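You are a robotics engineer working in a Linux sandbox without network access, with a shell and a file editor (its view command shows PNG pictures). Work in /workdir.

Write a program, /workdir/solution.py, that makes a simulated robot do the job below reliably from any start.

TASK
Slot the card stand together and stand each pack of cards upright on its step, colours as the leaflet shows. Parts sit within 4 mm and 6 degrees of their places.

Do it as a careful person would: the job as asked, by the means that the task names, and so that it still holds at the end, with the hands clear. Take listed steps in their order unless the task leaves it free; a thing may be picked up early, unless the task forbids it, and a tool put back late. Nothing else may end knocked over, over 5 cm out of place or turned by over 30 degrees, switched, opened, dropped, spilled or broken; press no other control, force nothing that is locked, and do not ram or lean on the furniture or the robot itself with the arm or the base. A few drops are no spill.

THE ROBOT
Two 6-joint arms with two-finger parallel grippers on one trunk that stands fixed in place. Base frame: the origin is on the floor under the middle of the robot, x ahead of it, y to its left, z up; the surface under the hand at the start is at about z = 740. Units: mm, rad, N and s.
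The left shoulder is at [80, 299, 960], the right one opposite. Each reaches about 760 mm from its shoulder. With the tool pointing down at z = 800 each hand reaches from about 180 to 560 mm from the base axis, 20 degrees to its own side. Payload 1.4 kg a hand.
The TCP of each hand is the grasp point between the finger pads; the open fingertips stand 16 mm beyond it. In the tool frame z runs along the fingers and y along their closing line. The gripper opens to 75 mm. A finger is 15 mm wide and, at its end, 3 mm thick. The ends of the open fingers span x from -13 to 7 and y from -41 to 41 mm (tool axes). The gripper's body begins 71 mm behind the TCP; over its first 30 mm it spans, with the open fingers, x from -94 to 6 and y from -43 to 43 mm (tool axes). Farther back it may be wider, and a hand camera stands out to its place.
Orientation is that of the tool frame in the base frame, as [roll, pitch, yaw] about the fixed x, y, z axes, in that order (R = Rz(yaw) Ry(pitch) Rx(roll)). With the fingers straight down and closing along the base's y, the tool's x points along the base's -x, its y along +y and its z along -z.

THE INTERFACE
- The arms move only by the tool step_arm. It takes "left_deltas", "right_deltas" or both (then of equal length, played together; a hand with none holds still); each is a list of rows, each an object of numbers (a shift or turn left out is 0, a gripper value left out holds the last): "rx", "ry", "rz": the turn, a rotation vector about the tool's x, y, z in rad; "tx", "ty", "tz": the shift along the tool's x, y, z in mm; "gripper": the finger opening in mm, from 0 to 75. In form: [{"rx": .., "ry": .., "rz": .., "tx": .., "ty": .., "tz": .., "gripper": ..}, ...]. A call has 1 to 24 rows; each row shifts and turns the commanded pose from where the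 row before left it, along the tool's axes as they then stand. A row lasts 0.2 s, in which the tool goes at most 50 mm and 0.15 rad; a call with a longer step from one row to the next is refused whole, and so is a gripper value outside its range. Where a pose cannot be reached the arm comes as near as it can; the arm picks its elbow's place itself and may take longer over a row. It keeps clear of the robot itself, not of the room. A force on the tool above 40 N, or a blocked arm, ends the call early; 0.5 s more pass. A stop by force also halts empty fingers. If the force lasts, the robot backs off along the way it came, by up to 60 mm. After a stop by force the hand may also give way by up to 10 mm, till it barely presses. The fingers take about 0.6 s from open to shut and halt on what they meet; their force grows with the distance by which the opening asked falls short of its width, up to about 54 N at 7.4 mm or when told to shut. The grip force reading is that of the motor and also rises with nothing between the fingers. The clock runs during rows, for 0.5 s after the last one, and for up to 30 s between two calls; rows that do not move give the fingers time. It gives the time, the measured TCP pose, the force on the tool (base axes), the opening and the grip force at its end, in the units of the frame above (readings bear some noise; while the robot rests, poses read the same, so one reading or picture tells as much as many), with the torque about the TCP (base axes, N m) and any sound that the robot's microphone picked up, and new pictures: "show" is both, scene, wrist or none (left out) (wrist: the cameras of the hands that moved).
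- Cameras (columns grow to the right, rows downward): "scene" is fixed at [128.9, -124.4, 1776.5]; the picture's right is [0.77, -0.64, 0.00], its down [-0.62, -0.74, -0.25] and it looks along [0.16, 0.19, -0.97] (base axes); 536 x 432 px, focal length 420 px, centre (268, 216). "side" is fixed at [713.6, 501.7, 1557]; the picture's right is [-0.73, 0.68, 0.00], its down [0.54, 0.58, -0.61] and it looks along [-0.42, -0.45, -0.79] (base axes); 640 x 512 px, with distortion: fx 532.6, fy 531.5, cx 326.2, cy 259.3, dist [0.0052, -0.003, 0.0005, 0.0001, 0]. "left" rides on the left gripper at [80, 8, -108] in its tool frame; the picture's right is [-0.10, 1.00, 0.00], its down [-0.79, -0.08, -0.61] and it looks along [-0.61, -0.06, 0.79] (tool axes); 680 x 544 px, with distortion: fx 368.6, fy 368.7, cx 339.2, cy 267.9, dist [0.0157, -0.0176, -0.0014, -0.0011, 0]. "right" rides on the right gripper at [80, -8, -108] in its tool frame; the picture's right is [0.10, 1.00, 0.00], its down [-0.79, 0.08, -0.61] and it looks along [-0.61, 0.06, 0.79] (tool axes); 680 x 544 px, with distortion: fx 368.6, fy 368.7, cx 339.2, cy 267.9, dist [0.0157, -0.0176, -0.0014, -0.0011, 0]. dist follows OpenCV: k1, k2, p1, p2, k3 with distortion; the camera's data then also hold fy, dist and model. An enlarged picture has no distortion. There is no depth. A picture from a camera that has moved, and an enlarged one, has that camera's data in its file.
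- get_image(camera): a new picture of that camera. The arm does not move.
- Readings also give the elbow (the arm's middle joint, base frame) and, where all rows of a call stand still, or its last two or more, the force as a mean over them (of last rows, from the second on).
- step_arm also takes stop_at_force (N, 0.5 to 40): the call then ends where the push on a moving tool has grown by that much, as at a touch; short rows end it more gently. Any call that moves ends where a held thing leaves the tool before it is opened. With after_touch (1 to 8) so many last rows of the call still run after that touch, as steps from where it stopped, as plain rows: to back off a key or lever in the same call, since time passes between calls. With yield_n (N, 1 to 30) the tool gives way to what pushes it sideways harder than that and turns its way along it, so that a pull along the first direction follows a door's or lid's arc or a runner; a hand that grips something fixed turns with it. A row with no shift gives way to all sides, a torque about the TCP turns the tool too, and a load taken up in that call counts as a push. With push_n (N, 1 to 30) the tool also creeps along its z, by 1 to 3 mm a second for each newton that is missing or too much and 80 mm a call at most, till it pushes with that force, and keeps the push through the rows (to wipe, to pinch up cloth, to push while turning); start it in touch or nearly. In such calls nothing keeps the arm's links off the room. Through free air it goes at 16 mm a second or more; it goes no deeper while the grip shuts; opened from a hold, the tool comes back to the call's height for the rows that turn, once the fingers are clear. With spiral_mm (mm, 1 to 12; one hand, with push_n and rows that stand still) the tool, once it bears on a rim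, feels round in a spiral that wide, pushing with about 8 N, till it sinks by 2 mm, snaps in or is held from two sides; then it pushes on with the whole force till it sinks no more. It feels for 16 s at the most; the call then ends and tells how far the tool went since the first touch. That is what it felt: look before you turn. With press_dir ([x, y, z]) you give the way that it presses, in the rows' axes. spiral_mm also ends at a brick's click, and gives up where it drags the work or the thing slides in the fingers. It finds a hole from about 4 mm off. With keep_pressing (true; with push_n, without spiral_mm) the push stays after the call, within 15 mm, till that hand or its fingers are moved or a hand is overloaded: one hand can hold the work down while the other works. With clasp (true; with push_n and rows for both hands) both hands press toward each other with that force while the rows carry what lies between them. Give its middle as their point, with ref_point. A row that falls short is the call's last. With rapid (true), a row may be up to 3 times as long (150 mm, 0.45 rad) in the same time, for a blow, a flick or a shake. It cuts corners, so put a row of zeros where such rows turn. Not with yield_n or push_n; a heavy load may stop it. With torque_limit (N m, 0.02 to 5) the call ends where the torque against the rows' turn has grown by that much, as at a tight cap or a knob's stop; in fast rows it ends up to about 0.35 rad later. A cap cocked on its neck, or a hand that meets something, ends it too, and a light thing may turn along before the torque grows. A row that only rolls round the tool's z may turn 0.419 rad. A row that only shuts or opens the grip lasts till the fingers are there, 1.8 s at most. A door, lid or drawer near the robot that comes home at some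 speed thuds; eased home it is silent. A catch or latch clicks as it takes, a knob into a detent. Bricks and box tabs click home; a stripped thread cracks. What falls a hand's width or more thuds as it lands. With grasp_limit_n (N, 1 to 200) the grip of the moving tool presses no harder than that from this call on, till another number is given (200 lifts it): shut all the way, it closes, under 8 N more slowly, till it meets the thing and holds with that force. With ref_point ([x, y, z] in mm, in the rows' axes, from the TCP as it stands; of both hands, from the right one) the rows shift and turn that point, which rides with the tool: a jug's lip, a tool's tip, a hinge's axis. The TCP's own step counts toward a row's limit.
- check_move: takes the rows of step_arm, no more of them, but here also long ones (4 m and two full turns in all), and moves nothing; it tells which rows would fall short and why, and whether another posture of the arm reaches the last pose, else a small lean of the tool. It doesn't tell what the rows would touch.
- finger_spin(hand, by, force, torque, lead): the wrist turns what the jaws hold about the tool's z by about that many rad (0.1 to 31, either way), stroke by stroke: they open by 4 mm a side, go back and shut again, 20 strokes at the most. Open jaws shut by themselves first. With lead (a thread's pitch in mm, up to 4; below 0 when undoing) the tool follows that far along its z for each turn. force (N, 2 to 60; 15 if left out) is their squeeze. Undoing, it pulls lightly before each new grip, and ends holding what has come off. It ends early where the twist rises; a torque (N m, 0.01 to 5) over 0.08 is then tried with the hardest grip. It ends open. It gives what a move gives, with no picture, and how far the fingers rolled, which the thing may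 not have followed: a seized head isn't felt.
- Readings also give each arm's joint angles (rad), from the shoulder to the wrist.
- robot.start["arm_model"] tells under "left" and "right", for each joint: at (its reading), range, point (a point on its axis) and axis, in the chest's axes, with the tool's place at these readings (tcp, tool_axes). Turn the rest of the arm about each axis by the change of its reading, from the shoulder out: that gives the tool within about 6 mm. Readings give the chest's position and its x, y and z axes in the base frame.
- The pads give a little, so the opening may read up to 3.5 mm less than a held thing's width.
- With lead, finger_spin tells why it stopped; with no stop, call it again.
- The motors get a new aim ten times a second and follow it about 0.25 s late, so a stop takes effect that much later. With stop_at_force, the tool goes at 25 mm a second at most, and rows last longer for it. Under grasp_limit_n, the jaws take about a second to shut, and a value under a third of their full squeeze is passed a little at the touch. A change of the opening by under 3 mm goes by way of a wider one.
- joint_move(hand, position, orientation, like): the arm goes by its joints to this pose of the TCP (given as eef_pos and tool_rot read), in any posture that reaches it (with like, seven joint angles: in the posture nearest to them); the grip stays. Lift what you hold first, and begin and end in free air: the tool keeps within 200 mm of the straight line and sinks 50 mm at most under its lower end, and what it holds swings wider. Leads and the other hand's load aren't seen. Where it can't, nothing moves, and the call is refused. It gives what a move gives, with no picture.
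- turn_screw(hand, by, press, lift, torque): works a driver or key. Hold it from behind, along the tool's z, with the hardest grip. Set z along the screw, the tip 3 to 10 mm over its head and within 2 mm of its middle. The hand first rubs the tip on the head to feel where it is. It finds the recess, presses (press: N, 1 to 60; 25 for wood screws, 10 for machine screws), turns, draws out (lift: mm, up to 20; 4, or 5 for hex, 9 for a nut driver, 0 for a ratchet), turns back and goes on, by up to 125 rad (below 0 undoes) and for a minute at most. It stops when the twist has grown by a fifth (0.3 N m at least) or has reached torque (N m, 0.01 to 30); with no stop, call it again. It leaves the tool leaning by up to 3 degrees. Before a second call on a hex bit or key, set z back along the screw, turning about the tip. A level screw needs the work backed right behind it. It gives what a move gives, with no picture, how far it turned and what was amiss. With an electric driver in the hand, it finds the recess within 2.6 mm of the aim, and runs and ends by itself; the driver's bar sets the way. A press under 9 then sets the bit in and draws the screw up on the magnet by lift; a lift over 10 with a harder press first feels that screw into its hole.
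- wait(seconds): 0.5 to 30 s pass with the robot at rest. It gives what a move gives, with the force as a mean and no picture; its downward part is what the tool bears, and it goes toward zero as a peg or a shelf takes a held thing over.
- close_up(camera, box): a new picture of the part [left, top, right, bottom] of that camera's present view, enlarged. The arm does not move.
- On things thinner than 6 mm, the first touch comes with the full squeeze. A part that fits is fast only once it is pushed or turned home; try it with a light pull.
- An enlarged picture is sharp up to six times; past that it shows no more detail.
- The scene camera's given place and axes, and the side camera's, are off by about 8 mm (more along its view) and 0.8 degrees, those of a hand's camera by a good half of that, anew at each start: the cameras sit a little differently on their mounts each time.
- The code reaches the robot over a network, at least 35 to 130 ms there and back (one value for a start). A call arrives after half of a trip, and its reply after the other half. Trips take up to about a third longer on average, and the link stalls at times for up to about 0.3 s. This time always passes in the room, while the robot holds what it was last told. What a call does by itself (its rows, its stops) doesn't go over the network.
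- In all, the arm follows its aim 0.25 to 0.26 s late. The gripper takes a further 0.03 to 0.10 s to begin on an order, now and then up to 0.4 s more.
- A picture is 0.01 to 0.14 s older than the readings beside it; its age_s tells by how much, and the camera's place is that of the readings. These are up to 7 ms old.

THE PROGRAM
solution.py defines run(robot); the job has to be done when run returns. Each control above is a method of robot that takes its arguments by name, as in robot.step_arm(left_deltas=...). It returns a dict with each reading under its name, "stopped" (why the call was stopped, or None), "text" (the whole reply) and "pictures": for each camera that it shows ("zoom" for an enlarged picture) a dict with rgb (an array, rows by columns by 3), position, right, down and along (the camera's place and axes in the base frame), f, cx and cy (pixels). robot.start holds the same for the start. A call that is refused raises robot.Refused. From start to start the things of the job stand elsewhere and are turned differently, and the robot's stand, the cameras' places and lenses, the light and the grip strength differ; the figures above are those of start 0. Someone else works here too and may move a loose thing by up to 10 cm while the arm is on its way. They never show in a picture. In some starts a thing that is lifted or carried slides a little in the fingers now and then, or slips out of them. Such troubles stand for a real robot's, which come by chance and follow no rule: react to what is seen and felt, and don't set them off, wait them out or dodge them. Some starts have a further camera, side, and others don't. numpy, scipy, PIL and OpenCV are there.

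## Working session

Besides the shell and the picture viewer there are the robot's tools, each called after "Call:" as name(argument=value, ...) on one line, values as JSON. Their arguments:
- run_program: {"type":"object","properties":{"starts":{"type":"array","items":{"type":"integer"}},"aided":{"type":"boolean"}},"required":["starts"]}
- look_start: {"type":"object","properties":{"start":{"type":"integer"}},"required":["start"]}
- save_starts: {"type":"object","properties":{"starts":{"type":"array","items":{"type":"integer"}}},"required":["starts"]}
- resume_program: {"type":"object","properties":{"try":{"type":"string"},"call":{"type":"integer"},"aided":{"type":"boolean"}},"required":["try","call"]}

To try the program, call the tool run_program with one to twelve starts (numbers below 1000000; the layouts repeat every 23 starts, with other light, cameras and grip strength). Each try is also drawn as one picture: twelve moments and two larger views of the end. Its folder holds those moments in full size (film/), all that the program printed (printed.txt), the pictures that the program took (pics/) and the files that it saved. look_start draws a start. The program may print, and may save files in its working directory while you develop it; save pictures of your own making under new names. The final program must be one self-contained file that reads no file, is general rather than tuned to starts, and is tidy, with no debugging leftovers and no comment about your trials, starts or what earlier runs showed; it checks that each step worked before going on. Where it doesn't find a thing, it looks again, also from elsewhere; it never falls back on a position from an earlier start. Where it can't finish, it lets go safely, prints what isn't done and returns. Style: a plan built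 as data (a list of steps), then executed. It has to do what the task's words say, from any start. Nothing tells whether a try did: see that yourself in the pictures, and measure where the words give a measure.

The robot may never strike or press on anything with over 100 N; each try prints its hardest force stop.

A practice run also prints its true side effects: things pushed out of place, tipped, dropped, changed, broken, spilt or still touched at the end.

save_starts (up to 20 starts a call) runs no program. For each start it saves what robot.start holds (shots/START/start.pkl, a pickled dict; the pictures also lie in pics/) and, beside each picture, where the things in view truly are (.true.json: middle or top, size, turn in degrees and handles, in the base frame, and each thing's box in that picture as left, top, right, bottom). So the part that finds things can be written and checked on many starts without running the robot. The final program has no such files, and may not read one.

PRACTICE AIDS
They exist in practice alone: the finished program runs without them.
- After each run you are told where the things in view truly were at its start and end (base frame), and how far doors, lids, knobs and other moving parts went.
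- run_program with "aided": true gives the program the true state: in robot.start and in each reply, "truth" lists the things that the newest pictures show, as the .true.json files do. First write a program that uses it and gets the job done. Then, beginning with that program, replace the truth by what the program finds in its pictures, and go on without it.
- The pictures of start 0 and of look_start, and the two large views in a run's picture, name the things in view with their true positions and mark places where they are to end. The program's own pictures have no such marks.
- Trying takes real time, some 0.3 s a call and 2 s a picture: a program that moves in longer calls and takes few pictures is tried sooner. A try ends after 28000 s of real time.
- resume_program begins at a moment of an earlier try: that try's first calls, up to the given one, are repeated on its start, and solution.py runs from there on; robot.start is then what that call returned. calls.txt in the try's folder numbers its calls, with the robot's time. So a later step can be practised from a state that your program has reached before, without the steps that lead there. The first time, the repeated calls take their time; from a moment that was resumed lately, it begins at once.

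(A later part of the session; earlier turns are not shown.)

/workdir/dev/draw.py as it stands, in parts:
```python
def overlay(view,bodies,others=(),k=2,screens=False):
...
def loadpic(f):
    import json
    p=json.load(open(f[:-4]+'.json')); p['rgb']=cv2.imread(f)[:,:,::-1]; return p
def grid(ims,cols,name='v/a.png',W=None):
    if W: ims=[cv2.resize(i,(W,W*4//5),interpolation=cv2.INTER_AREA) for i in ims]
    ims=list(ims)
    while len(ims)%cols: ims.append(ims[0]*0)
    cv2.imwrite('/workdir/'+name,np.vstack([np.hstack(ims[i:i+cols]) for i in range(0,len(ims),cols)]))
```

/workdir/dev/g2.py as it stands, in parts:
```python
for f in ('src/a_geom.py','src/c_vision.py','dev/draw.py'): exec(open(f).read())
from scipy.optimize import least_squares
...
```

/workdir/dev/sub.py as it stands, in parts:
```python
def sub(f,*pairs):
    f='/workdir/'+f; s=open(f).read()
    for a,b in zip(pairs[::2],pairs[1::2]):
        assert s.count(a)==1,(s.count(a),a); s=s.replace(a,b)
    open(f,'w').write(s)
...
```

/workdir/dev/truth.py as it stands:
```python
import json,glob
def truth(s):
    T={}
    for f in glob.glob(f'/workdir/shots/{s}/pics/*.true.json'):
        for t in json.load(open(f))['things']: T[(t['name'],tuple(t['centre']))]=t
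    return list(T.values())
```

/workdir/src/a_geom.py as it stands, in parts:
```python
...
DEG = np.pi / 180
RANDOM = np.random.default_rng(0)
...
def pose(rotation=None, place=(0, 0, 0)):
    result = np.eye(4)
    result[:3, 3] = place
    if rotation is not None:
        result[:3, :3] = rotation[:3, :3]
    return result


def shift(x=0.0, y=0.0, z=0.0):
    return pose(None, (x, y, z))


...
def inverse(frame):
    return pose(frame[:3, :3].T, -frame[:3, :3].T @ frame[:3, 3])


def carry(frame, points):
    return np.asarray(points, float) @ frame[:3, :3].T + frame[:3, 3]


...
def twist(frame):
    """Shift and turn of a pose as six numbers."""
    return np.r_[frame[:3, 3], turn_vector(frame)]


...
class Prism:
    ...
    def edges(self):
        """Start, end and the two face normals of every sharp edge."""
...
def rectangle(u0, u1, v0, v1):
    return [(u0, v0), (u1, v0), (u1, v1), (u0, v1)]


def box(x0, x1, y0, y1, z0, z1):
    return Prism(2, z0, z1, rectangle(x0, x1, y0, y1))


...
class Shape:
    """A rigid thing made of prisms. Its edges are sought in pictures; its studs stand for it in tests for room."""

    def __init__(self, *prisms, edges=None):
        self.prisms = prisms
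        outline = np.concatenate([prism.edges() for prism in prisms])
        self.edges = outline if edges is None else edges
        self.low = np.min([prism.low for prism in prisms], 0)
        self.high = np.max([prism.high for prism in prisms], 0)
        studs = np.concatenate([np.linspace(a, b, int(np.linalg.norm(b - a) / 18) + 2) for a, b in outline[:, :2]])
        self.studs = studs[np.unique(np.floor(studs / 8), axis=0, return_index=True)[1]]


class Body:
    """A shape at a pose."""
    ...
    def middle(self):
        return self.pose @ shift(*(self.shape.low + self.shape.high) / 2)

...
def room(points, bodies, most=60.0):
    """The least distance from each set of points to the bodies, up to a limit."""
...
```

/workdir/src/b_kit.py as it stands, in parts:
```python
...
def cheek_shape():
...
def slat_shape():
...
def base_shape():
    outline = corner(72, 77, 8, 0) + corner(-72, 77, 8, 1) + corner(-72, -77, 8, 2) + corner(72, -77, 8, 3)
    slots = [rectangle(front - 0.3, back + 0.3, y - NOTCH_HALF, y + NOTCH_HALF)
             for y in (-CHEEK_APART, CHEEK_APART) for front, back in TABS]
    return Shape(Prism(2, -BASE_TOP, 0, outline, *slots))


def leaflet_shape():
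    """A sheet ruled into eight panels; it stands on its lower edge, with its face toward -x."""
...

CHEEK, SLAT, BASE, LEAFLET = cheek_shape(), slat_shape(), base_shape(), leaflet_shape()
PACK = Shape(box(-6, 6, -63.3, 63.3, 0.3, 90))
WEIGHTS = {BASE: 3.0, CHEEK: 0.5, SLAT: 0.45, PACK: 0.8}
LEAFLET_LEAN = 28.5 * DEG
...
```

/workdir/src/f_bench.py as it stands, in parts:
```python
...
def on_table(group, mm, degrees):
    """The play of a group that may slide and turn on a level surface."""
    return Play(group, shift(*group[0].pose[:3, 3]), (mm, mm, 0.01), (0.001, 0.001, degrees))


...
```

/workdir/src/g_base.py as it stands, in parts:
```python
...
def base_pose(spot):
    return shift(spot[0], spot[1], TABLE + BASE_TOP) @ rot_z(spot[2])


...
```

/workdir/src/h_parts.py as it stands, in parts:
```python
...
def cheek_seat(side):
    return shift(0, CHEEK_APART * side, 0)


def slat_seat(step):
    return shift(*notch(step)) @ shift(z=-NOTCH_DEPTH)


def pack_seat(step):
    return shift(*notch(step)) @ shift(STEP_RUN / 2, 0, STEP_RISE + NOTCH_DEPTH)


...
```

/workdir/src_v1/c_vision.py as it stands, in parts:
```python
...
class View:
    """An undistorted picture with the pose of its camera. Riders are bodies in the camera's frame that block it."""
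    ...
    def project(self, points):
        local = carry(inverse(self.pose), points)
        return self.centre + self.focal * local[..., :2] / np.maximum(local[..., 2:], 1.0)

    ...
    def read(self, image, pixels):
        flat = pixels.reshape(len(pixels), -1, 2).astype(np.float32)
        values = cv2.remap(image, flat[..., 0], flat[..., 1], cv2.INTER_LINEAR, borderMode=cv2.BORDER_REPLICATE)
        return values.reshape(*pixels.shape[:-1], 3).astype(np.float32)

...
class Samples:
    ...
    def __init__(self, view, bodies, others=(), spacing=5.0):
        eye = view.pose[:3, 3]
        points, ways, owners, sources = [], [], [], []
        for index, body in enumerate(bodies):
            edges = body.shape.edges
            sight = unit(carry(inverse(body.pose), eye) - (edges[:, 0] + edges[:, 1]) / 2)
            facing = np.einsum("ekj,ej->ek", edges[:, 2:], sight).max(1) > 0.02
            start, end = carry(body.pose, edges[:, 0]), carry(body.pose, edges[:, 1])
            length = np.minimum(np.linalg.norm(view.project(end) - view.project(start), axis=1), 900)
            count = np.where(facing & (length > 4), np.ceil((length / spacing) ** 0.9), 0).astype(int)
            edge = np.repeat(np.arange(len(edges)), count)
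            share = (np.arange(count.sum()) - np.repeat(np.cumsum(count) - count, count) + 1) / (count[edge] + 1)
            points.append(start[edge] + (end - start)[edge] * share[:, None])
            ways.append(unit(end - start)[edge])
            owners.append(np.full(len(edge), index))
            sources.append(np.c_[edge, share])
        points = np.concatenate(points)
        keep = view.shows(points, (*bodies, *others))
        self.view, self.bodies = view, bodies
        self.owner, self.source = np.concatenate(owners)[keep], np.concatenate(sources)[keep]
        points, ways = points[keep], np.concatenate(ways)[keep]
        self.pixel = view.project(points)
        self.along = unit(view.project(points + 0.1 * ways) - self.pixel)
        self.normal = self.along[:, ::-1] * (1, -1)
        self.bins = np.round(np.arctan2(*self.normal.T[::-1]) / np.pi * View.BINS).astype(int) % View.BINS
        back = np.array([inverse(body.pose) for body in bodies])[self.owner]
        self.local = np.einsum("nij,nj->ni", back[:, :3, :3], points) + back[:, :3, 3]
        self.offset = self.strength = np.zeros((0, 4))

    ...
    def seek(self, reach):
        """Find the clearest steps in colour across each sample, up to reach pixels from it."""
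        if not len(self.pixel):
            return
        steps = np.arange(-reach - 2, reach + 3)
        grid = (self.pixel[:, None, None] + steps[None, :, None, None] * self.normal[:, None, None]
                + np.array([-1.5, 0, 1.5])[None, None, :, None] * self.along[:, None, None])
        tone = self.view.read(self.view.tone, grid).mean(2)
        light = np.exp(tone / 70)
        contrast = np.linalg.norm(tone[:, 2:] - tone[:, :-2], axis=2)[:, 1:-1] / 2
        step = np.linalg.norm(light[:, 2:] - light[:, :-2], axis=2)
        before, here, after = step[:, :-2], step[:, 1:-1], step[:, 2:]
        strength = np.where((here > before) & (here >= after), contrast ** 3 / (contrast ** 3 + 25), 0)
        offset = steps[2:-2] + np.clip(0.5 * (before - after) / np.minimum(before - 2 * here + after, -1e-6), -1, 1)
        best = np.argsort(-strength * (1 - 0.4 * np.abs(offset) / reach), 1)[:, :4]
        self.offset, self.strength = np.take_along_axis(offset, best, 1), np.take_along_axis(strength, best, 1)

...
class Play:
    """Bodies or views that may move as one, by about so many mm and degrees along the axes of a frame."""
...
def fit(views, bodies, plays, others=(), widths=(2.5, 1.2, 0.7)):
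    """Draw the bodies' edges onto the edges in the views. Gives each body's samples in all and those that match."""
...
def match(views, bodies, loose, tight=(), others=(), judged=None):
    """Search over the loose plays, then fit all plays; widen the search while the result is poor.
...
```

```bash
cd /workdir && ls && ls runs | tail -30 && cat dev/lib.py dev/p2.py dev/draw.py dev/rep.py; ls runs/016_start19 ; ls runs/016_start19/pics | tail -30
```

```text
dev
pics
runs
shots
solution.py
src
src_v1
start0
v
008_start11
008_start34
008_start57
009_start11
010_start11
011_start11
011_start34
011_start57
012_start14
012_start17
013_start17
014_start11
015_start1
015_start10
015_start13
015_start2
015_start21
015_start5
016_start0
016_start1
016_start12
016_start15
016_start16
016_start18
016_start19
016_start3
016_start6
016_start7
016_start8
016_start9
import glob,pickle,sys,time
for f in sorted(glob.glob('/workdir/src/*.py'))+['/workdir/dev/draw.py','/workdir/dev/truth.py']: exec(compile(open(f).read(),f,'exec'))
np.set_printoptions(precision=2,suppress=True,linewidth=170)
def start(s): return pickle.load(open(f'/workdir/shots/{s}/start.pkl','rb'))
def tool(d,h): return pose(Rotation.from_euler('xyz',d[h+'_tool_rot']).as_matrix(),d[h+'_eef_pos'])
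def wire(v,bodies,k=1,im=None,col=(0,255,255)):
    if im is None: im=cv2.resize(np.ascontiguousarray(v.rgb[:,:,::-1]),None,fx=k,fy=k,interpolation=cv2.INTER_CUBIC)
    for b in bodies:
        for p in b.shape.prisms:
            for e in p.edges():
                P=carry(b.pose,e[:2])
                if carry(inverse(v.pose),P)[:,2].min()<5: continue
                a,c=((v.project(P)+.5)*k-.5)*16
                cv2.line(im,tuple(int(x) for x in a),tuple(int(x) for x in c),col,1,cv2.LINE_AA,4)
    return im
def true_groups(s):
    G=kit()
    for k,n in(('slat tray','slat tray'),('pack tray','card pack tray'),('stand','card stand base')):
        t=[t for t in truth(s) if t['name']==n][0]
        for b in G[k]: b.pose=shift(*t['centre'][:2])@rot_z((t['yaw']+90)*DEG)@b.pose
    m=(G['slat tray'][0].pose+G['pack tray'][0].pose)[:2,3]/2
    G['leaflet'][0].pose=shift(m[0]+190,m[1])@G['leaflet'][0].pose
    return G
def explain(bench,arm,part,seat):
    h=HANDLING[part.shape]; obstacles=FIXTURES+bench.things(part)
    print('part',part.pose[:3,3],round(yaw_of(part.pose)/DEG),'seat',seat[:3,3])
    way_in=np.array([seat]+[seat@shift(*o) for o,_ in h.way_in])
    for yaw in h.yaws:
      for tilt in range(0,66,10):
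        g=shift(*h.spots[0])@rot_z(yaw)@DOWN@rot_y(-tilt*DEG)
        q=[arm.posture(f@g) for f in way_in[:2]]; q=min(q,key=leeway)
        if leeway(q)<-0.3: continue
        wo=way_at_tray(arm,part,g); qo=min([arm.posture(t) for t in wo],key=leeway)
        fr=arm.room(wo,obstacles,h.opening); k=fr.argmin(); who=min(obstacles,key=lambda b:arm.room(wo[k],[b],h.opening)).name
        print(round(yaw,1),tilt,'seat %.2f'%leeway(q),q,'tray %.2f'%leeway(qo),qo,'free',fr.round(),who,arm.room(way_in@g,obstacles,loosened(part)).round())
exec(open('dev/p1.py').read().split('p=Body(')[0])
for k,z in((-12,80),(-10,68),(-7,38),(-4,38)):
    v=View(loadpic(fs[k])); p=Body('p',PACK,pack_seat(b,0)@shift(-3,0,z))
    a=match([v],b.stand+[p],[Play([v],v.pose,10,3),Play([p],p.pose,4,1)]); c=match([v],b.stand,[Play([v],p.pose,3,1)],[],[p]); P=p.pose; print(a,c)
    for t,w,h0,h in((12,128,0,90),(12,127,0,90),(12,126.2,0,90),(12,126.2,0.6,90),(12,126.2,1.2,90),(12,126.2,1.8,90),(12,126.6,1.2,89.7),(12.4,126.2,1.2,89.7)):
        p=Body('p',Shape(box(-t/2,t/2,-w/2,w/2,h0,h)),P)
        for _ in range(3): c=fit([v],[p],[Play([p],p.pose,5,2)],b.stand)
        s=Samples(v,[p],b.stand); s.seek(3); g,tr=s.misses(0.8)
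        print(t,w,h0,h,twist(inverse(pack_seat(b,0))@p.pose)/SIX,c[p],np.sqrt(np.sum(g*g*tr)/tr.sum()).round(3))
def overlay(view,bodies,others=(),k=2,screens=False):
    im=cv2.resize(np.ascontiguousarray(view.rgb[:,:,::-1]),None,fx=k,fy=k,interpolation=cv2.INTER_CUBIC)
    s=Samples(view,bodies,others); s.seek(3)
    if len(s.pixel):
        g,t=s.misses(0.8)
        for p,w in zip(s.pixel,t):
            cv2.circle(im,tuple(int(round(a)) for a in ((p+0.5)*k-0.5)*16),16,(0,255,0) if w>0.5 else (0,0,255),-1,cv2.LINE_AA,4)
    if False:
        s=Samples(view,view.screens,())
        for p in s.pixel: cv2.circle(im,tuple(int(round(a)) for a in ((p+0.5)*k-0.5)*16),12,(255,255,0),-1,cv2.LINE_AA,4)
    return im
def loadpic(f):
    import json
    p=json.load(open(f[:-4]+'.json')); p['rgb']=cv2.imread(f)[:,:,::-1]; return p
def grid(ims,cols,name='v/a.png',W=None):
    if W: ims=[cv2.resize(i,(W,W*4//5),interpolation=cv2.INTER_AREA) for i in ims]
    ims=list(ims)
    while len(ims)%cols: ims.append(ims[0]*0)
    cv2.imwrite('/workdir/'+name,np.vstack([np.hstack(ims[i:i+cols]) for i in range(0,len(ims),cols)]))
# rep.py RUN : one line per start and the odd events
import sys,glob,re,numpy as np
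def nums(l): return np.array([float(x) for x in re.findall(r'\[([^\]]*)\]',l)[1].split()])
for d in sorted(glob.glob('/workdir/runs/%s*'%sys.argv[1]),key=lambda d:int(re.findall(r'start(\d+)',d)[0])):
    if not glob.glob(d+'/log.txt'): continue
    L=[l.rstrip() for l in open(d+'/log.txt')]; T=lambda l:int(l.split()[1][:-1])
    S=[l for l in L if 'STEP' in l]; last=[l for l in L if l.startswith('[')][-1]
    sh=[nums(l).max() for l in L if ' shot ' in l]
    print(d.split('_')[-1],'steps',' '.join(str(T(b)-T(a)) for a,b in zip(S,S[1:]+[last])),'| match min %.2f p10 %.2f'%(min(sh),np.percentile(sh,10)), '' if L[-1].startswith('[') else L[-1][-70:])
    st=''
    for l in L:
        if 'STEP' in l: st=l.split('STEP')[1][-24:]
        if not l.startswith('['): continue
        odd=any(k in l for k in('LOST','TEXT','TROUBLE','NOT DONE'))
        if 'hold moved' in l: v=nums(l); odd=np.linalg.norm(v[:3])>7.5 or np.abs(v[3:]).max()>2.5
        if 'located' in l: v=nums(l); p=np.array([float(x) for x in re.findall(r'\[([^\]]*)\]',l)[2].split()]); odd=np.linalg.norm(v/p)>2.5
        if 'TRUE move' in l: odd='base' not in st or 'tray' in l
        if odd: print('    ',st,l[:150])
calls.txt
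film
film.png
log.txt
ov
pics
printed.txt
solution.py
538_left.json
538_left.png
540_zoom.json
540_zoom.png
544_zoom.json
544_zoom.png
546_zoom.json
546_zoom.png
550_zoom.json
550_zoom.png
552_zoom.json
552_zoom.png
556_zoom.json
556_zoom.png
558_right.json
558_right.png
563_right.json
563_right.png
572_left.json
572_left.png
574_zoom.json
574_zoom.png
578_zoom.json
578_zoom.png
582_zoom.json
582_zoom.png
584_zoom.json
584_zoom.png
589_zoom.json
589_zoom.png
```

```bash
cd /workdir && grep -n "stand its pack on step 3" -A75 runs/016_start19/log.txt | cut -c1-200
```

```text
483:[413 1023s 2350s] STEP stand its pack on step 3
484-[413 1023s 2350s]   grasp ((0, (0, 0, 77)), 1.5707963267948966, 30) slack 0.44 reach 0.13 cost 2.3 free 3.9
485-[413 1023s 2351s]    travel right via 1 checks 25 ends [23.04 29.44] goal [ 0.04  0.42  1.72  1.15 -0.57 -1.77]
486-[415 1027s 2354s]    shot 122 [0.87] [464 402]
487-[415 1027s 2354s]    located right moved [-2.72  0.22  0.61  0.06  0.02 -0.26] prior [4.55 5.35 4.3  1.08 1.   1.  ]
488-[417 1035s 2357s]    settle right 3.75 sag [ 6.98  8.29 -2.45 -6.28 -0.37  8.08]
489-[418 1035s 2359s]    shot 123 [0.87] [478 416]
490-[418 1035s 2359s]    located right moved [ 0.31 -0.99  0.23  0.22  0.03 -0.05] prior [3.43 3.63 2.98 0.64 0.62 0.69]
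491-[420 1044s 2363s]    settle right 0.93 sag [ 7.5   9.46 -4.36 -3.14  0.04  7.06]
492-[421 1045s 2365s]   gripped 11.3 q [ 0.04  0.51  1.82  0.97 -0.57 -1.78]
493-[424 1054s 2372s]    viewpoint left 139 32 340 0
494-[424 1054s 2373s]    travel left via 0 checks 0 ends [60. 60.] goal [-0.73 -0.27  1.67  1.11 -0.02 -0.11]
495-[426 1055s 2376s]    shot 124 [0.88] [425 372]
496-[426 1055s 2376s]    located left moved [ 0.68  2.26  0.94  0.13 -0.16  0.43] prior [3.46 3.08 2.76 0.61 0.67 0.69]
497-[426 1055s 2376s]    travel right via 1 checks 39 ends [47.21 29.84] goal [ 0.61  0.56  0.89  1.37 -0.49 -0.8 ]
498-[428 1059s 2381s]    shot 125 [0.88] [600 530 139 135]
499-[428 1059s 2381s]    hold moved [ 7.78 -2.21 -3.72  0.1   1.47  0.02] base [398.46   1.25] -0.51
500-[428 1059s 2381s]   watch [ 6.41 -8.09 91.14 -0.41  0.92  0.02] F [-1.3 -1.1 -0.7]
501-[430 1067s 2387s]    settle right 5.84 sag [  0.53  22.99 -10.75   4.99  -0.11  -2.99]
502-[431 1072s 2392s]    settle right 1.57 sag [  2.23  23.72 -12.85   8.27   2.21  -1.28]
503-[432 1072s 2393s]    shot 126 [0.86] [614 530 155 143]
504-[432 1072s 2393s]    hold moved [ 2.17 -2.   -1.82 -0.74 -1.27 -1.04] base [397.52   1.6 ] -0.54
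505-[432 1072s 2393s]   watch [-2.35 -2.76 70.31 -1.09 -1.15 -1.08] F [ 0.8 -0.6 -0.2]
506-[433 1079s 2399s]    settle right 0.35 sag [  2.47  22.14 -10.13   5.95   2.77  -0.54]
507-[434 1079s 2401s]    shot 127 [0.88] [623 551 158 149]
508-[434 1079s 2401s]    hold moved [-0.57  0.25  1.35 -0.49 -0.68  0.36] base [397.38   1.65] -0.55
509-[434 1079s 2401s]   watch [-4.4   0.23 73.25 -0.44 -0.82  0.28] F [ 1.7  0.3 -0.9]
510-[438 1091s 2420s]    shot 128 [0.74] [653 484 163 150]
511-[438 1091s 2420s]    hold moved [-1.19 -8.37  1.63 -4.05  0.89 -0.31] base [396.9    3.79] -0.85
512-[438 1091s 2420s]   watch [ 4.31  1.28 58.07  0.16 -1.62 -0.57] F [-0.4 -0.6 11.3]
513-[440 1101s 2432s]    settle right 0.93 sag [ 2.7  20.47 -7.74  4.93  3.25 -0.38]
514-[441 1101s 2434s]    shot 129 [0.78] [611 479 159 152]
515-[441 1101s 2434s]    hold moved [ 0.03  1.09  0.62 -1.29 -0.61  0.53] base [397.09   1.99] -0.7
516-[441 1101s 2434s]   watch [-4.85  2.43 72.66 -1.32 -0.67  0.38] F [-2.7 -1.8 -3. ]
517-[442 1107s 2438s]    settle right 1.93 sag [ 2.22 22.09 -8.46  8.29  3.65  0.02]
518-[443 1107s 2440s]    shot 130 [0.82] [617 504 157 148]
519-[443 1107s 2440s]    hold moved [ 0.19 -0.36 -0.75 -0.18 -0.24 -0.01] base [396.9    2.14] -0.64
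520-[443 1107s 2440s]   watch [-4.64 -1.86 69.97 -0.46  0.12 -0.16] F [ 0.7 -1.4 -1.3]
521-[447 1119s 2460s]    shot 131 [0.79] [744 586 120 115]
522-[447 1119s 2460s]    hold moved [-3.08 -7.36  0.86 -4.77  1.65  0.03] base [397.1   2.3] -0.58
523-[447 1119s 2460s]   watch [-2.09 -1.65 29.47 -3.03  1.54 -0.04] F [-1.2 -0.9  0. ]
524-[449 1129s 2470s]    settle right 1.03 sag [ 2.58 20.67 -5.65  6.39  4.43  1.06]
525-[450 1129s 2471s]    shot 132 [0.76] [641 490 154 144]
526-[450 1129s 2471s]    hold moved [ 2.85 -1.1  -0.49 -0.52 -0.89 -0.45] base [396.83   2.54] -0.59
527-[450 1129s 2471s]   watch [-1.51 -1.63 70.9  -0.57 -0.91 -0.55] F [-1.4 -0.1 -1.5]
528-[451 1135s 2475s]    settle right 1.84 sag [ 3.94 19.45 -6.29 10.05  6.45  0.61]
529-[452 1135s 2477s]    shot 133 [0.71 0.72] [611 440 154 146]
530-[452 1135s 2477s]    hold moved [ 0.45 -0.51  0.26  0.01  0.01 -0.13] base [396.85   2.5 ] -0.63
531-[452 1135s 2477s]   watch [-5.09 -1.23 72.87 -0.26  0.03 -0.  ] F [-1.4  0.5 -1.5]
532-[456 1147s 2493s]    shot 134 [0.77] [737 571 112 106]
533-[456 1147s 2493s]    hold moved [-0.89 -2.46 -0.61 -0.97  0.07 -0.07] base [397.35   2.97] -0.87
534-[456 1147s 2493s]   watch [ 8.34  2.16 24.41  0.07 -1.14 -0.21] F [2.9 0.9 4. ]
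535-[458 1153s 2503s]    shot 135 [0.74] [862 634  78  77]
536-[458 1153s 2503s]    hold moved [-0.29 -2.76 -0.83 -2.69  0.    0.25] base [397.09   2.59] -0.58
537-[458 1153s 2503s]   watch [ 5.87 -0.37 -5.1  -2.63 -0.76 -0.18] F [ 0.4 -0.4  0.9]
538-[460 1161s 2514s]    settle right 5.44 sag [  4.26  19.45  -4.12 -11.7   16.17   0.2 ]
539-[462 1165s 2523s]    shot 136 [0.69 0.69 0.69 0.69] [870 602  77  76]
540-[462 1165s 2523s]    hold moved [ 0.54 -1.02  1.01 -0.43  0.05 -0.11] base [397.11   1.5 ] -0.71
541-[462 1165s 2523s]   watch [ 5.2  -2.91 -5.25 -1.27 -0.66  0.01] F [-0.3 -1.5 -1.3]
542-[464 1173s 2534s]    settle right 5.03 sag [ -0.6   22.86  -9.96 -14.69  23.69  -5.16]
543-[466 1177s 2542s]    shot 137 [0.68 0.68 0.68 0.68] [871 590  76  75]
544-[466 1177s 2542s]    hold moved [-1.79 -0.14  2.66 -0.7  -0.39 -0.87] base [397.29   1.11] -0.79
545-[466 1177s 2542s]   watch [ 2.41 -1.57 -3.29 -1.05 -1.32 -0.85] F [ 0.6  0.4 -1.9]
546-[466 1177s 2542s]   rests [-1.41  1.76  0.82 -1.05 -1.32 -0.85]
547-[470 1186s 2553s]    shot 138 [0.73] [903 662 152 152]
548-[470 1186s 2553s]   watch [ 1.11 -0.55 -2.48 -0.4   0.11 -0.62] F [-0.9 -0.5 -1.3]
549-[470 1186s 2553s]   rests [-1.49  1.7   0.32 -0.4   0.11 -0.62]
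550-[470 1186s 2553s] STEP stand its pack on step 4
551-[470 1186s 2554s]   grasp ((0, (0, 0, 77)), 1.5707963267948966, 35) slack 0.37 reach 0.06 cost 3.8 free 4.2
552-[470 1186s 2554s]    travel right via 2 checks 43 ends [26.12 29.67] goal [ 0.03  0.62  1.43  1.28 -0.66 -1.8 ]
553-[472 1190s 2558s]    shot 139 [0.83] [463 386]
554-[472 1190s 2558s]    located right moved [-1.6   0.7   1.08  0.18 -0.02 -0.31] prior [3.71 3.81 3.29 0.73 0.69 0.76]
555-[474 1198s 2562s]    settle right 4.21 sag [ 7.43 10.82 -9.57  3.37 -3.87  2.44]
556-[475 1203s 2564s]    settle right 2.07 sag [  8.45  13.32 -10.07   1.92  -0.94   2.47]
557-[476 1203s 2566s]    shot 140 [0.85] [535 453]
558-[476 1203s 2566s]    located right moved [ 0.55  0.05 -0.6   0.3   0.04  0.05] prior [3.14 3.21 2.73 0.58 0.55 0.62]
```

```bash
cd /workdir && grep -n "" runs/016_start19/calls.txt | sed -n 428,440p | cut -c1-150; ls runs/016_start19/pics | grep png | tr '\n' ' ' | cut -c1400-; cat dev/p1.py
```

```text
428:428 1059.7 s close_up
429:429 1065.7 s step_arm
430:430 1067.3 s step_arm
431:431 1072.9 s step_arm
432:432 1073.1 s close_up
433:433 1079.1 s step_arm
434:434 1079.3 s close_up
435:435 1084.6 s step_arm
436:436 1087.2 s step_arm
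437:437 1091.6 s step_arm
438:438 1091.8 s close_up
439:439 1097.9 s step_arm
440:440 1101.4 s step_arm
png 385_zoom.png 387_right.png 390_right.png 399_left.png 401_zoom.png 405_zoom.png 407_zoom.png 412_zoom.png 414_zoom.png 418_zoom.png 422_zoom.png 424_right.png 429_right.png 438_left.png 440_zoom.png 444_zoom.png 448_zoom.png 451_zoom.png 455_zoom.png 459_zoom.png 463_zoom.png 465_right.png 468_right.png 477_left.png 479_zoom.png 483_zoom.png 485_zoom.png 489_zoom.png 493_zoom.png 495_zoom.png 499_zoom.png 502_zoom.png 504_zoom.png 508_zoom.png 510_zoom.png 515_zoom.png 519_zoom.png 523_zoom.png 525_right.png 529_right.png 538_left.png 540_zoom.png 544_zoom.png 546_zoom.png 550_zoom.png 552_zoom.png 556_zoom.png 558_right.png 563_right.png 572_left.png 574_zoom.png 578_zoom.png 582_zoom.png 584_zoom.png 589_zoom.png 
exec(open('dev/lib.py').read())
import json
SIX=np.array([1,1,1,DEG,DEG,DEG])
def shot(*a): pass
fs=sorted(glob.glob('runs/014_start11/pics/*.png'))
print([ (t['name'],t.get('size')) for t in truth(11) if 'yellow' in t['name'] or 'teal' in t['name']])
v=View(loadpic(fs[-1]))
class B: pass
b=B(); b.base=Body('base',BASE,base_pose((362,12,0))); b.stand=[b.base]
for s in(-1,1): b.stand.append(Body('c',CHEEK,cheek_seat(b,s)))
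for i in range(6): b.stand.append(Body('s',SLAT,slat_seat(b,i)))
p=Body('p',PACK,pack_seat(b,0))
print(match([v],b.stand+[p],[Play([v],v.pose,10,3)]))
print(match([v],b.stand,[Play([v],p.pose,3,1)],[rattle(x,1.0) for x in b.stand[1:]],[p]))
for i in range(6): print(twist(inverse(slat_seat(b,i))@b.stand[3+i].pose)/SIX)
for t,w,h in((12,128,90),(12,127,90),(12,127,89),(12,126,90),(11,127,89),(11.5,127.5,89.7)):
    p=Body('p',Shape(box(-t/2,t/2,-w/2,w/2,0,h)),pack_seat(b,0))
    for k in range(3): c=fit([v],[p],[Play([p],p.pose,5,2)],b.stand)
    s=Samples(v,[p],b.stand); s.seek(3); g,tr=s.misses(0.8)
    print(t,w,h,twist(inverse(pack_seat(b,0))@p.pose)/SIX,c[p],np.sqrt(np.sum(g*g*tr)/tr.sum()).round(3))
cv2.imwrite('v/a.png',cv2.resize(np.ascontiguousarray(v.rgb[::-1,::-1,::-1])[10:330,130:540],None,fx=3,fy=3,interpolation=cv2.INTER_CUBIC))
```

```bash
cd /workdir && python3 -c "
import cv2,numpy as np
a=cv2.imread('runs/016_start19/pics/485_zoom.png'); b=cv2.imread('runs/016_start19/ov/127.jpg')
print(a.shape,b.shape)
a=cv2.resize(a,b.shape[1::-1],interpolation=cv2.INTER_CUBIC)
cv2.imwrite('v/a.png',np.hstack([a,b]))"
```

```text
(545, 680, 3) (818, 1020, 3)
```

View /workdir/v/a.png

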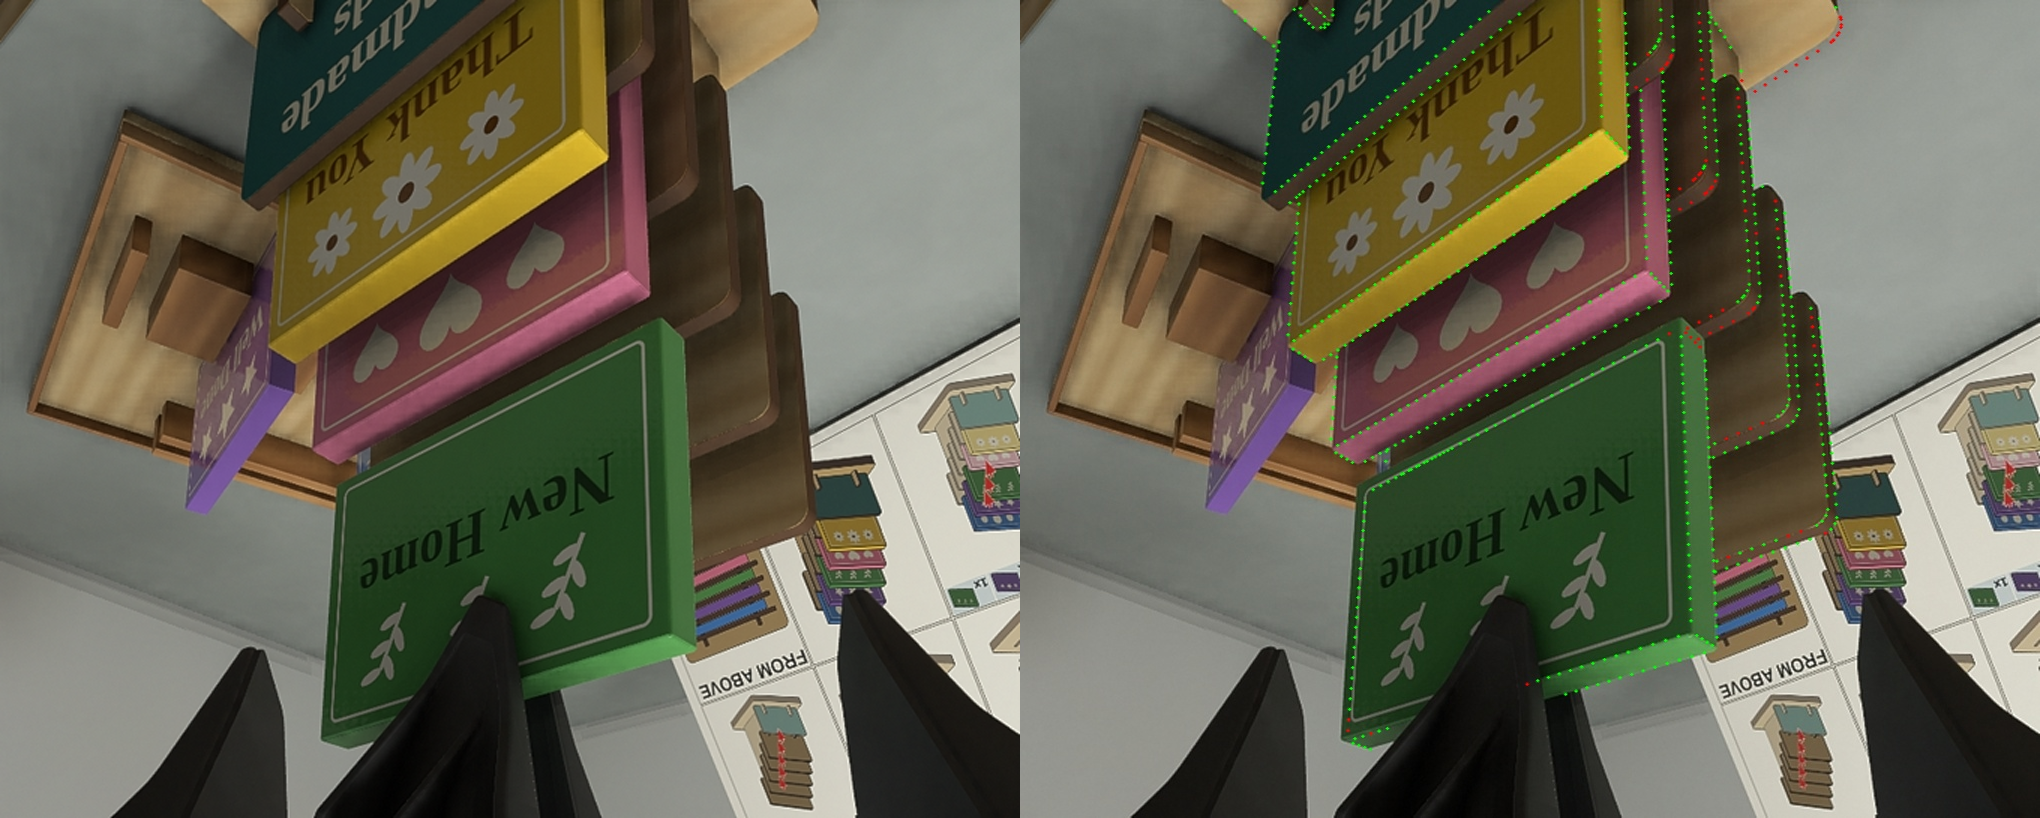

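```bash
cd /workdir && cat > dev/p3.py <<'E'
exec(open('dev/lib.py').read())
SIX=np.array([1,1,1,DEG,DEG,DEG])
def shot(*a): pass
def stand(spot,n):
    b=Body('base',BASE,base_pose(spot)); S=[b]
    S+=[Body('c',CHEEK,b.pose@cheek_seat(s)) for s in(-1,1)]+[Body('s',SLAT,b.pose@slat_seat(i)) for i in range(6)]
    return S,[Body('p',PACK,b.pose@pack_seat(i)@shift(-1.5)) for i in range(n)]
if __name__=='__main__':
  ims=[]
  for f,n in(('401_zoom',0),('444_zoom',1),('544_zoom',3),('578_zoom',4)):
    v=View(loadpic(f'runs/016_start19/pics/{f}.png')); S,P=stand((397,1.5,-0.01),n)
    p=Body('p',PACK,S[0].pose@pack_seat(n)@shift(-4,0,72 if n else 94))
    a=match([v],S+P+[p],[Play([v],v.pose,10,3),Play([p],p.pose,4,1)])
    for _ in range(2): c=fit([v],S+P+[p],[Play([v],p.pose,5,2),Play([p],p.pose,5,2)]+[on_table([q],1,.5) for q in P])
    print(a,c[p],twist(inverse(S[0].pose@pack_seat(n))@p.pose)/SIX)
    ys,zs=np.meshgrid(np.arange(70,-70,-0.2),np.arange(96,-6,-0.2))
    px=v.project(carry(p.pose,np.stack([ys*0-6,ys,zs],-1)))
    im=v.read(v.rgb,px); ims.append(im[:,:,::-1].astype(np.uint8))
    g=im.mean(2)
    pr=g[150:400].mean(0); pz=np.r_[g[:,100:200].T,g[:,500:600].T].mean(0)
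    def peak(pr,ax,lo,hi):
        r=pr[10:-10]*2-pr[:-20]-pr[20:]; ax=ax[10:-10]; m=(ax>lo)&(ax<hi); return round(ax[m][r[m].argmax()],1)
    print(' border y',peak(pr,ys[0],55,61.5),peak(pr,ys[0],-61.5,-55),'z',peak(pz,zs[:,0],2,9),peak(pz,zs[:,0],81,88))
  grid(ims,2)
E
python3 dev/p3.py
```

```text
0.8685446009389671 [165 140] [ 0.8  -6.62 90.67  0.92 -0.58  0.19]
 border y 57.8 -61.4 z 4.4 85.6
0.7654867256637168 [193 172] [-5.76  1.28 71.63  0.17 -0.43  0.27]
 border y 57.8 -58.6 z 4.6 85.6
0.8450331125827815 [192 164] [-9.98  3.94 75.15 -0.41 -2.23 -0.23]
 border y 57.6 -58.6 z 4.6 85.6
0.876750700280112 [186 164] [-9.26  2.13 75.72  0.69 -1.81  1.93]
 border y 57.8 -58.6 z 4.6 85.4
```

View /workdir/v/a.png

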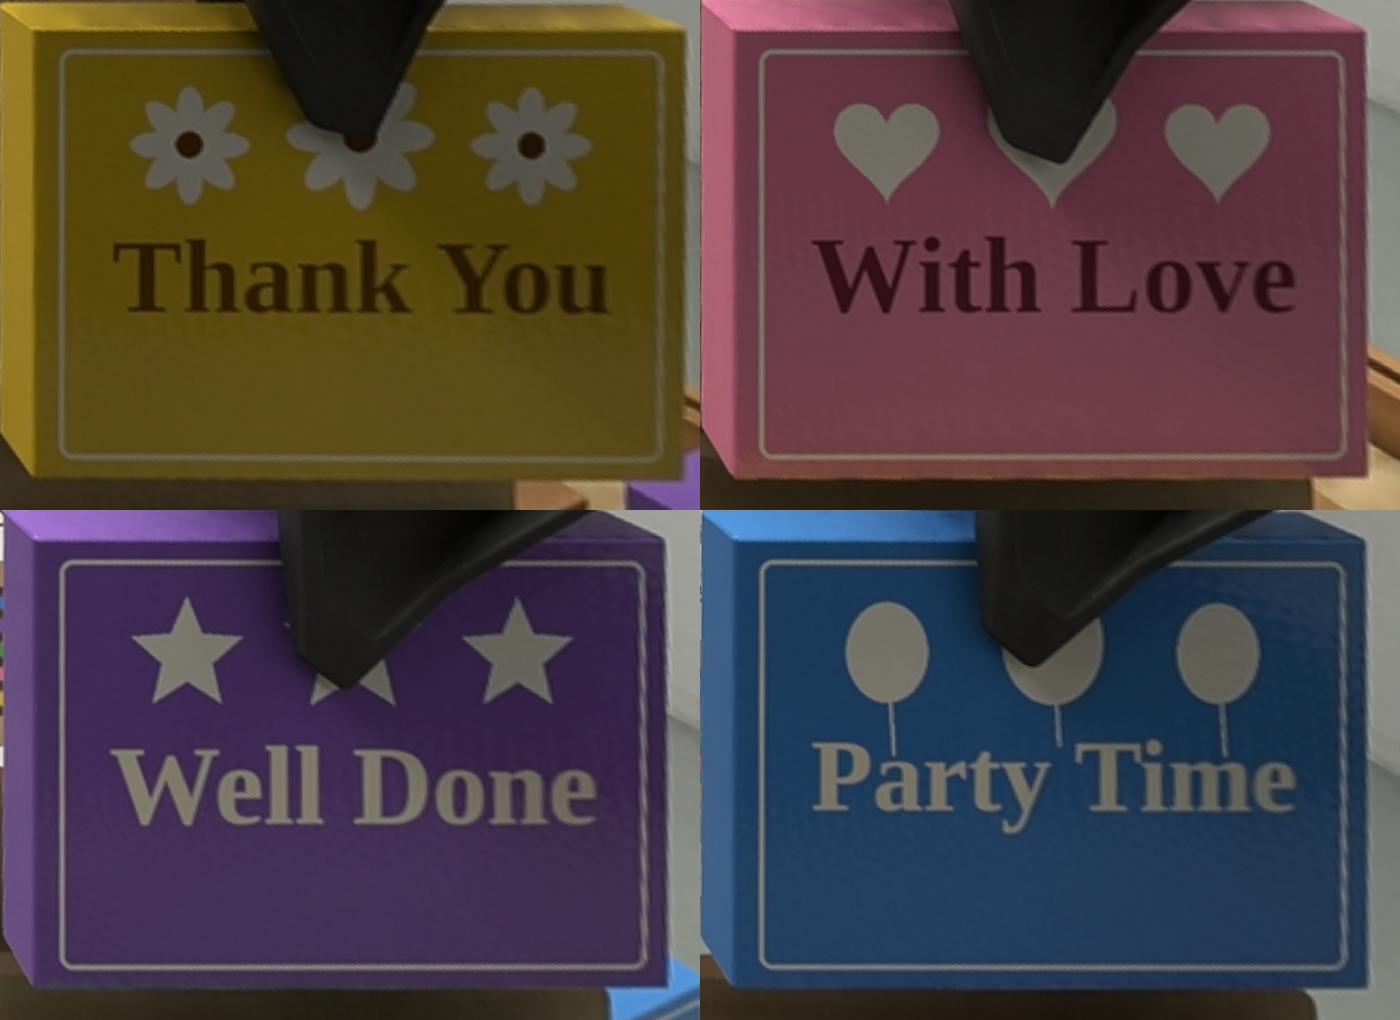

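```bash
cd /workdir && cp -r src src_v2 && cat dev/sub.py && python3 - <<'E'
exec(open('dev/sub.py').read())
sub('b_kit.py','''CHEEK, SLAT, BASE, LEAFLET = cheek_shape(), slat_shape(), base_shape(), leaflet_shape()
PACK = Shape(box(-6, 6, -63.3, 63.3, 0.3, 90))
''','''def pack_shape():
    """A block with a light border printed on its front."""
    block, frame = box(-6, 6, -63.3, 63.3, 0.3, 90), rectangle(-58.2, 58.2, 4.7, 85.7)
    border = [((-6.3, *frame[k - 1]), (-6.3, *frame[k]), (-1, 0, 0), (0, 0, 0)) for k in range(4)]
    return Shape(block, edges=np.r_[block.edges(), border])


CHEEK, SLAT, BASE, LEAFLET, PACK = cheek_shape(), slat_shape(), base_shape(), leaflet_shape(), pack_shape()
''')
sub('a_geom.py','''    """A rigid thing made of prisms. Its edges are sought in pictures; its studs stand for it in tests for room."""
''','''    """A rigid thing made of prisms. Its edges are sought in pictures; its studs stand for it in tests for room.

    An edge whose second face normal is zero is a light line printed on the first face.
    """
''')
sub('c_vision.py','''points, ways, owners, sources = [], [], [], []''','''points, ways, owners, printed = [], [], [], []''',
'''sources.append(np.c_[edge, share])''','''printed.append(~edges[edge, 3].any(1))''',
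'''self.owner, self.source = np.concatenate(owners)[keep], np.concatenate(sources)[keep]''','''self.owner, self.printed = np.concatenate(owners)[keep], np.concatenate(printed)[keep]''',
'''        """Find the clearest steps in colour across each sample, up to reach pixels from it."""
        if not len(self.pixel):
            return
        steps = np.arange(-reach - 2, reach + 3)
''','''        """Find the clearest steps in colour, or light lines, across each sample, up to reach pixels from it."""
        def change(level):
            line = np.maximum(level[:, 2:-2] - np.maximum(level[:, :-4], level[:, 4:]), 0)
            return np.linalg.norm(np.where(self.printed[:, None, None], line, level[:, 3:-1] - level[:, 1:-3]), axis=2)

        if not len(self.pixel):
            return
        steps = np.arange(-reach - 3, reach + 4)
''',
'''        light = np.exp(tone / 70)
        contrast = np.linalg.norm(tone[:, 2:] - tone[:, :-2], axis=2)[:, 1:-1] / 2
        step = np.linalg.norm(light[:, 2:] - light[:, :-2], axis=2)
''','''        contrast, step = change(tone)[:, 1:-1] / 2, change(np.exp(tone / 70))
''','steps[2:-2] +','steps[3:-3] +')
E
cat > dev/p4.py <<'E'
import sys
__name__='x'
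exec(open('dev/p3.py').read())
ims=[]
for f,n,z in(('401_zoom',0,94),('444_zoom',1,72),('479_zoom',2,94),('483_zoom',2,72),('485_zoom',2,72),('493_zoom',2,72),('495_zoom',2,72),('523_zoom',2,0),('544_zoom',3,72),('556_zoom',3,0),('578_zoom',4,72),('589_zoom',4,0)):
    v=View(loadpic(f'runs/016_start19/pics/{f}.png')); S,P=stand((397,1.5,-0.01),n)
    seat=S[0].pose@pack_seat(n); p=Body('p',PACK,seat@shift(-4*(z>0),0,z))
    match([v],S+P+[p],[Play([v],v.pose,10,3),Play([p],p.pose,4,1)])
    R=[]
    for k in range(4):
        p.pose=seat@shift(-4*(z>0),0,z)@shift(*RANDOM.normal(size=3)*3)
        a=match([v],S+P+[p],[Play([v],p.pose,2,.7),Play([p],p.middle(),(2,2,4),1)],[Play([q],q.pose,(.7,1.5,.01),(.001,.3,.3)) for q in P],judged=[S+P,[p]])
        R.append(np.r_[twist(inverse(seat)@p.pose)/SIX,a])
    print(f,np.mean(R,0),np.std(R,0),[ (inverse(S[0].pose@pack_seat(i))@q.pose)[:2,3].round(1) for i,q in enumerate(P)])
    if f in('485_zoom','523_zoom'): ims.append(overlay(v,S+P+[p],k=1.5))
grid(ims,2)
E
python3 dev/p4.py | sed 's/array//g'
```

```text
def sub(f,*pairs):
    f='/workdir/'+f; s=open(f).read()
    for a,b in zip(pairs[::2],pairs[1::2]):
        assert s.count(a)==1,(s.count(a),a); s=s.replace(a,b)
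    open(f,'w').write(s)
def cut(f,a,b,new):
    f='/workdir/'+f; s=open(f).read(); i=s.index(a); j=s.index(b,i) if b else len(s)
    open(f,'w').write(s[:i]+new+s[j:])
401_zoom [ 0.16 -6.05 91.16  0.92 -0.74  0.32  0.88] [0.11 0.11 0.08 0.01 0.02 0.03 0.  ] []
444_zoom [-5.62  1.2  71.55  0.17 -0.36  0.25  0.82] [0.13 0.09 0.07 0.01 0.05 0.03 0.  ] [([-1.5,  1.5])]
479_zoom [-0.02 -5.74 94.67 -0.96 -1.2  -0.47  0.87] [0.67 0.08 0.55 0.26 0.41 0.49 0.01] [([-3.1,  2.7]), ([-1.3, -0.2])]
483_zoom [-4.51 -1.77 70.22 -0.69 -1.41 -0.18  0.82] [2.54 1.66 0.86 0.23 0.45 0.32 0.  ] [([-1.9,  2.2]), ([-0.6, -0.4])]
485_zoom [-4.56 -0.44 71.54  0.09 -0.86  0.34  0.83] [1.31 0.78 0.65 0.16 0.26 0.22 0.01] [([-2.1,  2.2]), ([-3.3,  1.3])]
493_zoom [-6.3   2.54 71.9  -1.03 -0.84  0.01  0.81] [0.54 0.19 0.53 0.13 0.21 0.17 0.01] [([-2.3,  2.4]), ([-1.2,  0.6])]
495_zoom [-5.77 -1.9  69.89 -0.37 -0.47 -0.31  0.81] [1.58 1.09 1.31 0.21 0.37 0.33 0.01] [([-2.1,  2.4]), ([-1.3,  0.7])]
523_zoom [-0.17  0.03 -1.47 -0.65 -0.73 -0.72  0.9 ] [0.69 0.49 0.33 0.11 0.18 0.15 0.  ] [([-2.5,  2.6]), ([-2.6,  1.9])]
544_zoom [-4.25  0.98 71.84 -0.09 -1.53  0.06  0.81] [3.58 2.01 1.67 0.3  0.47 0.3  0.04] [([-2. ,  1.8]), ([-1.9,  1.3]), ([-2.6,  1.9])]
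556_zoom [-0.51 -0.06 -0.92 -0.38 -0.91 -0.33  0.88] [0.7  0.46 0.33 0.12 0.2  0.13 0.01] [([-2.3,  1.8]), ([-2.4,  1.2]), ([-3.1,  1.8])]
578_zoom [-5.91  0.31 73.58  0.85 -1.22  1.65  0.84] [3.11 1.73 1.53 0.35 0.54 0.35 0.04] [([-2.3,  0.2]), ([-2.2,  0.4]), ([-2.9,  1.3]), ([-2.4,  1. ])]
589_zoom [ 1.73 -0.16 -0.8  -0.17 -0.41 -0.08  0.91] [1.18 1.02 0.78 0.28 0.24 0.42 0.01] [([-0.6,  1.8]), ([-1.6,  1.5]), ([-1.9,  1.8]), ([-1.5,  1. ])]Traceback (most recent call last):
  File "<stdin>", line 2, in <module>
  File "<string>", line 2, in sub
FileNotFoundError: [Errno 2] No such file or directory: '/workdir/b_kit.py'
```

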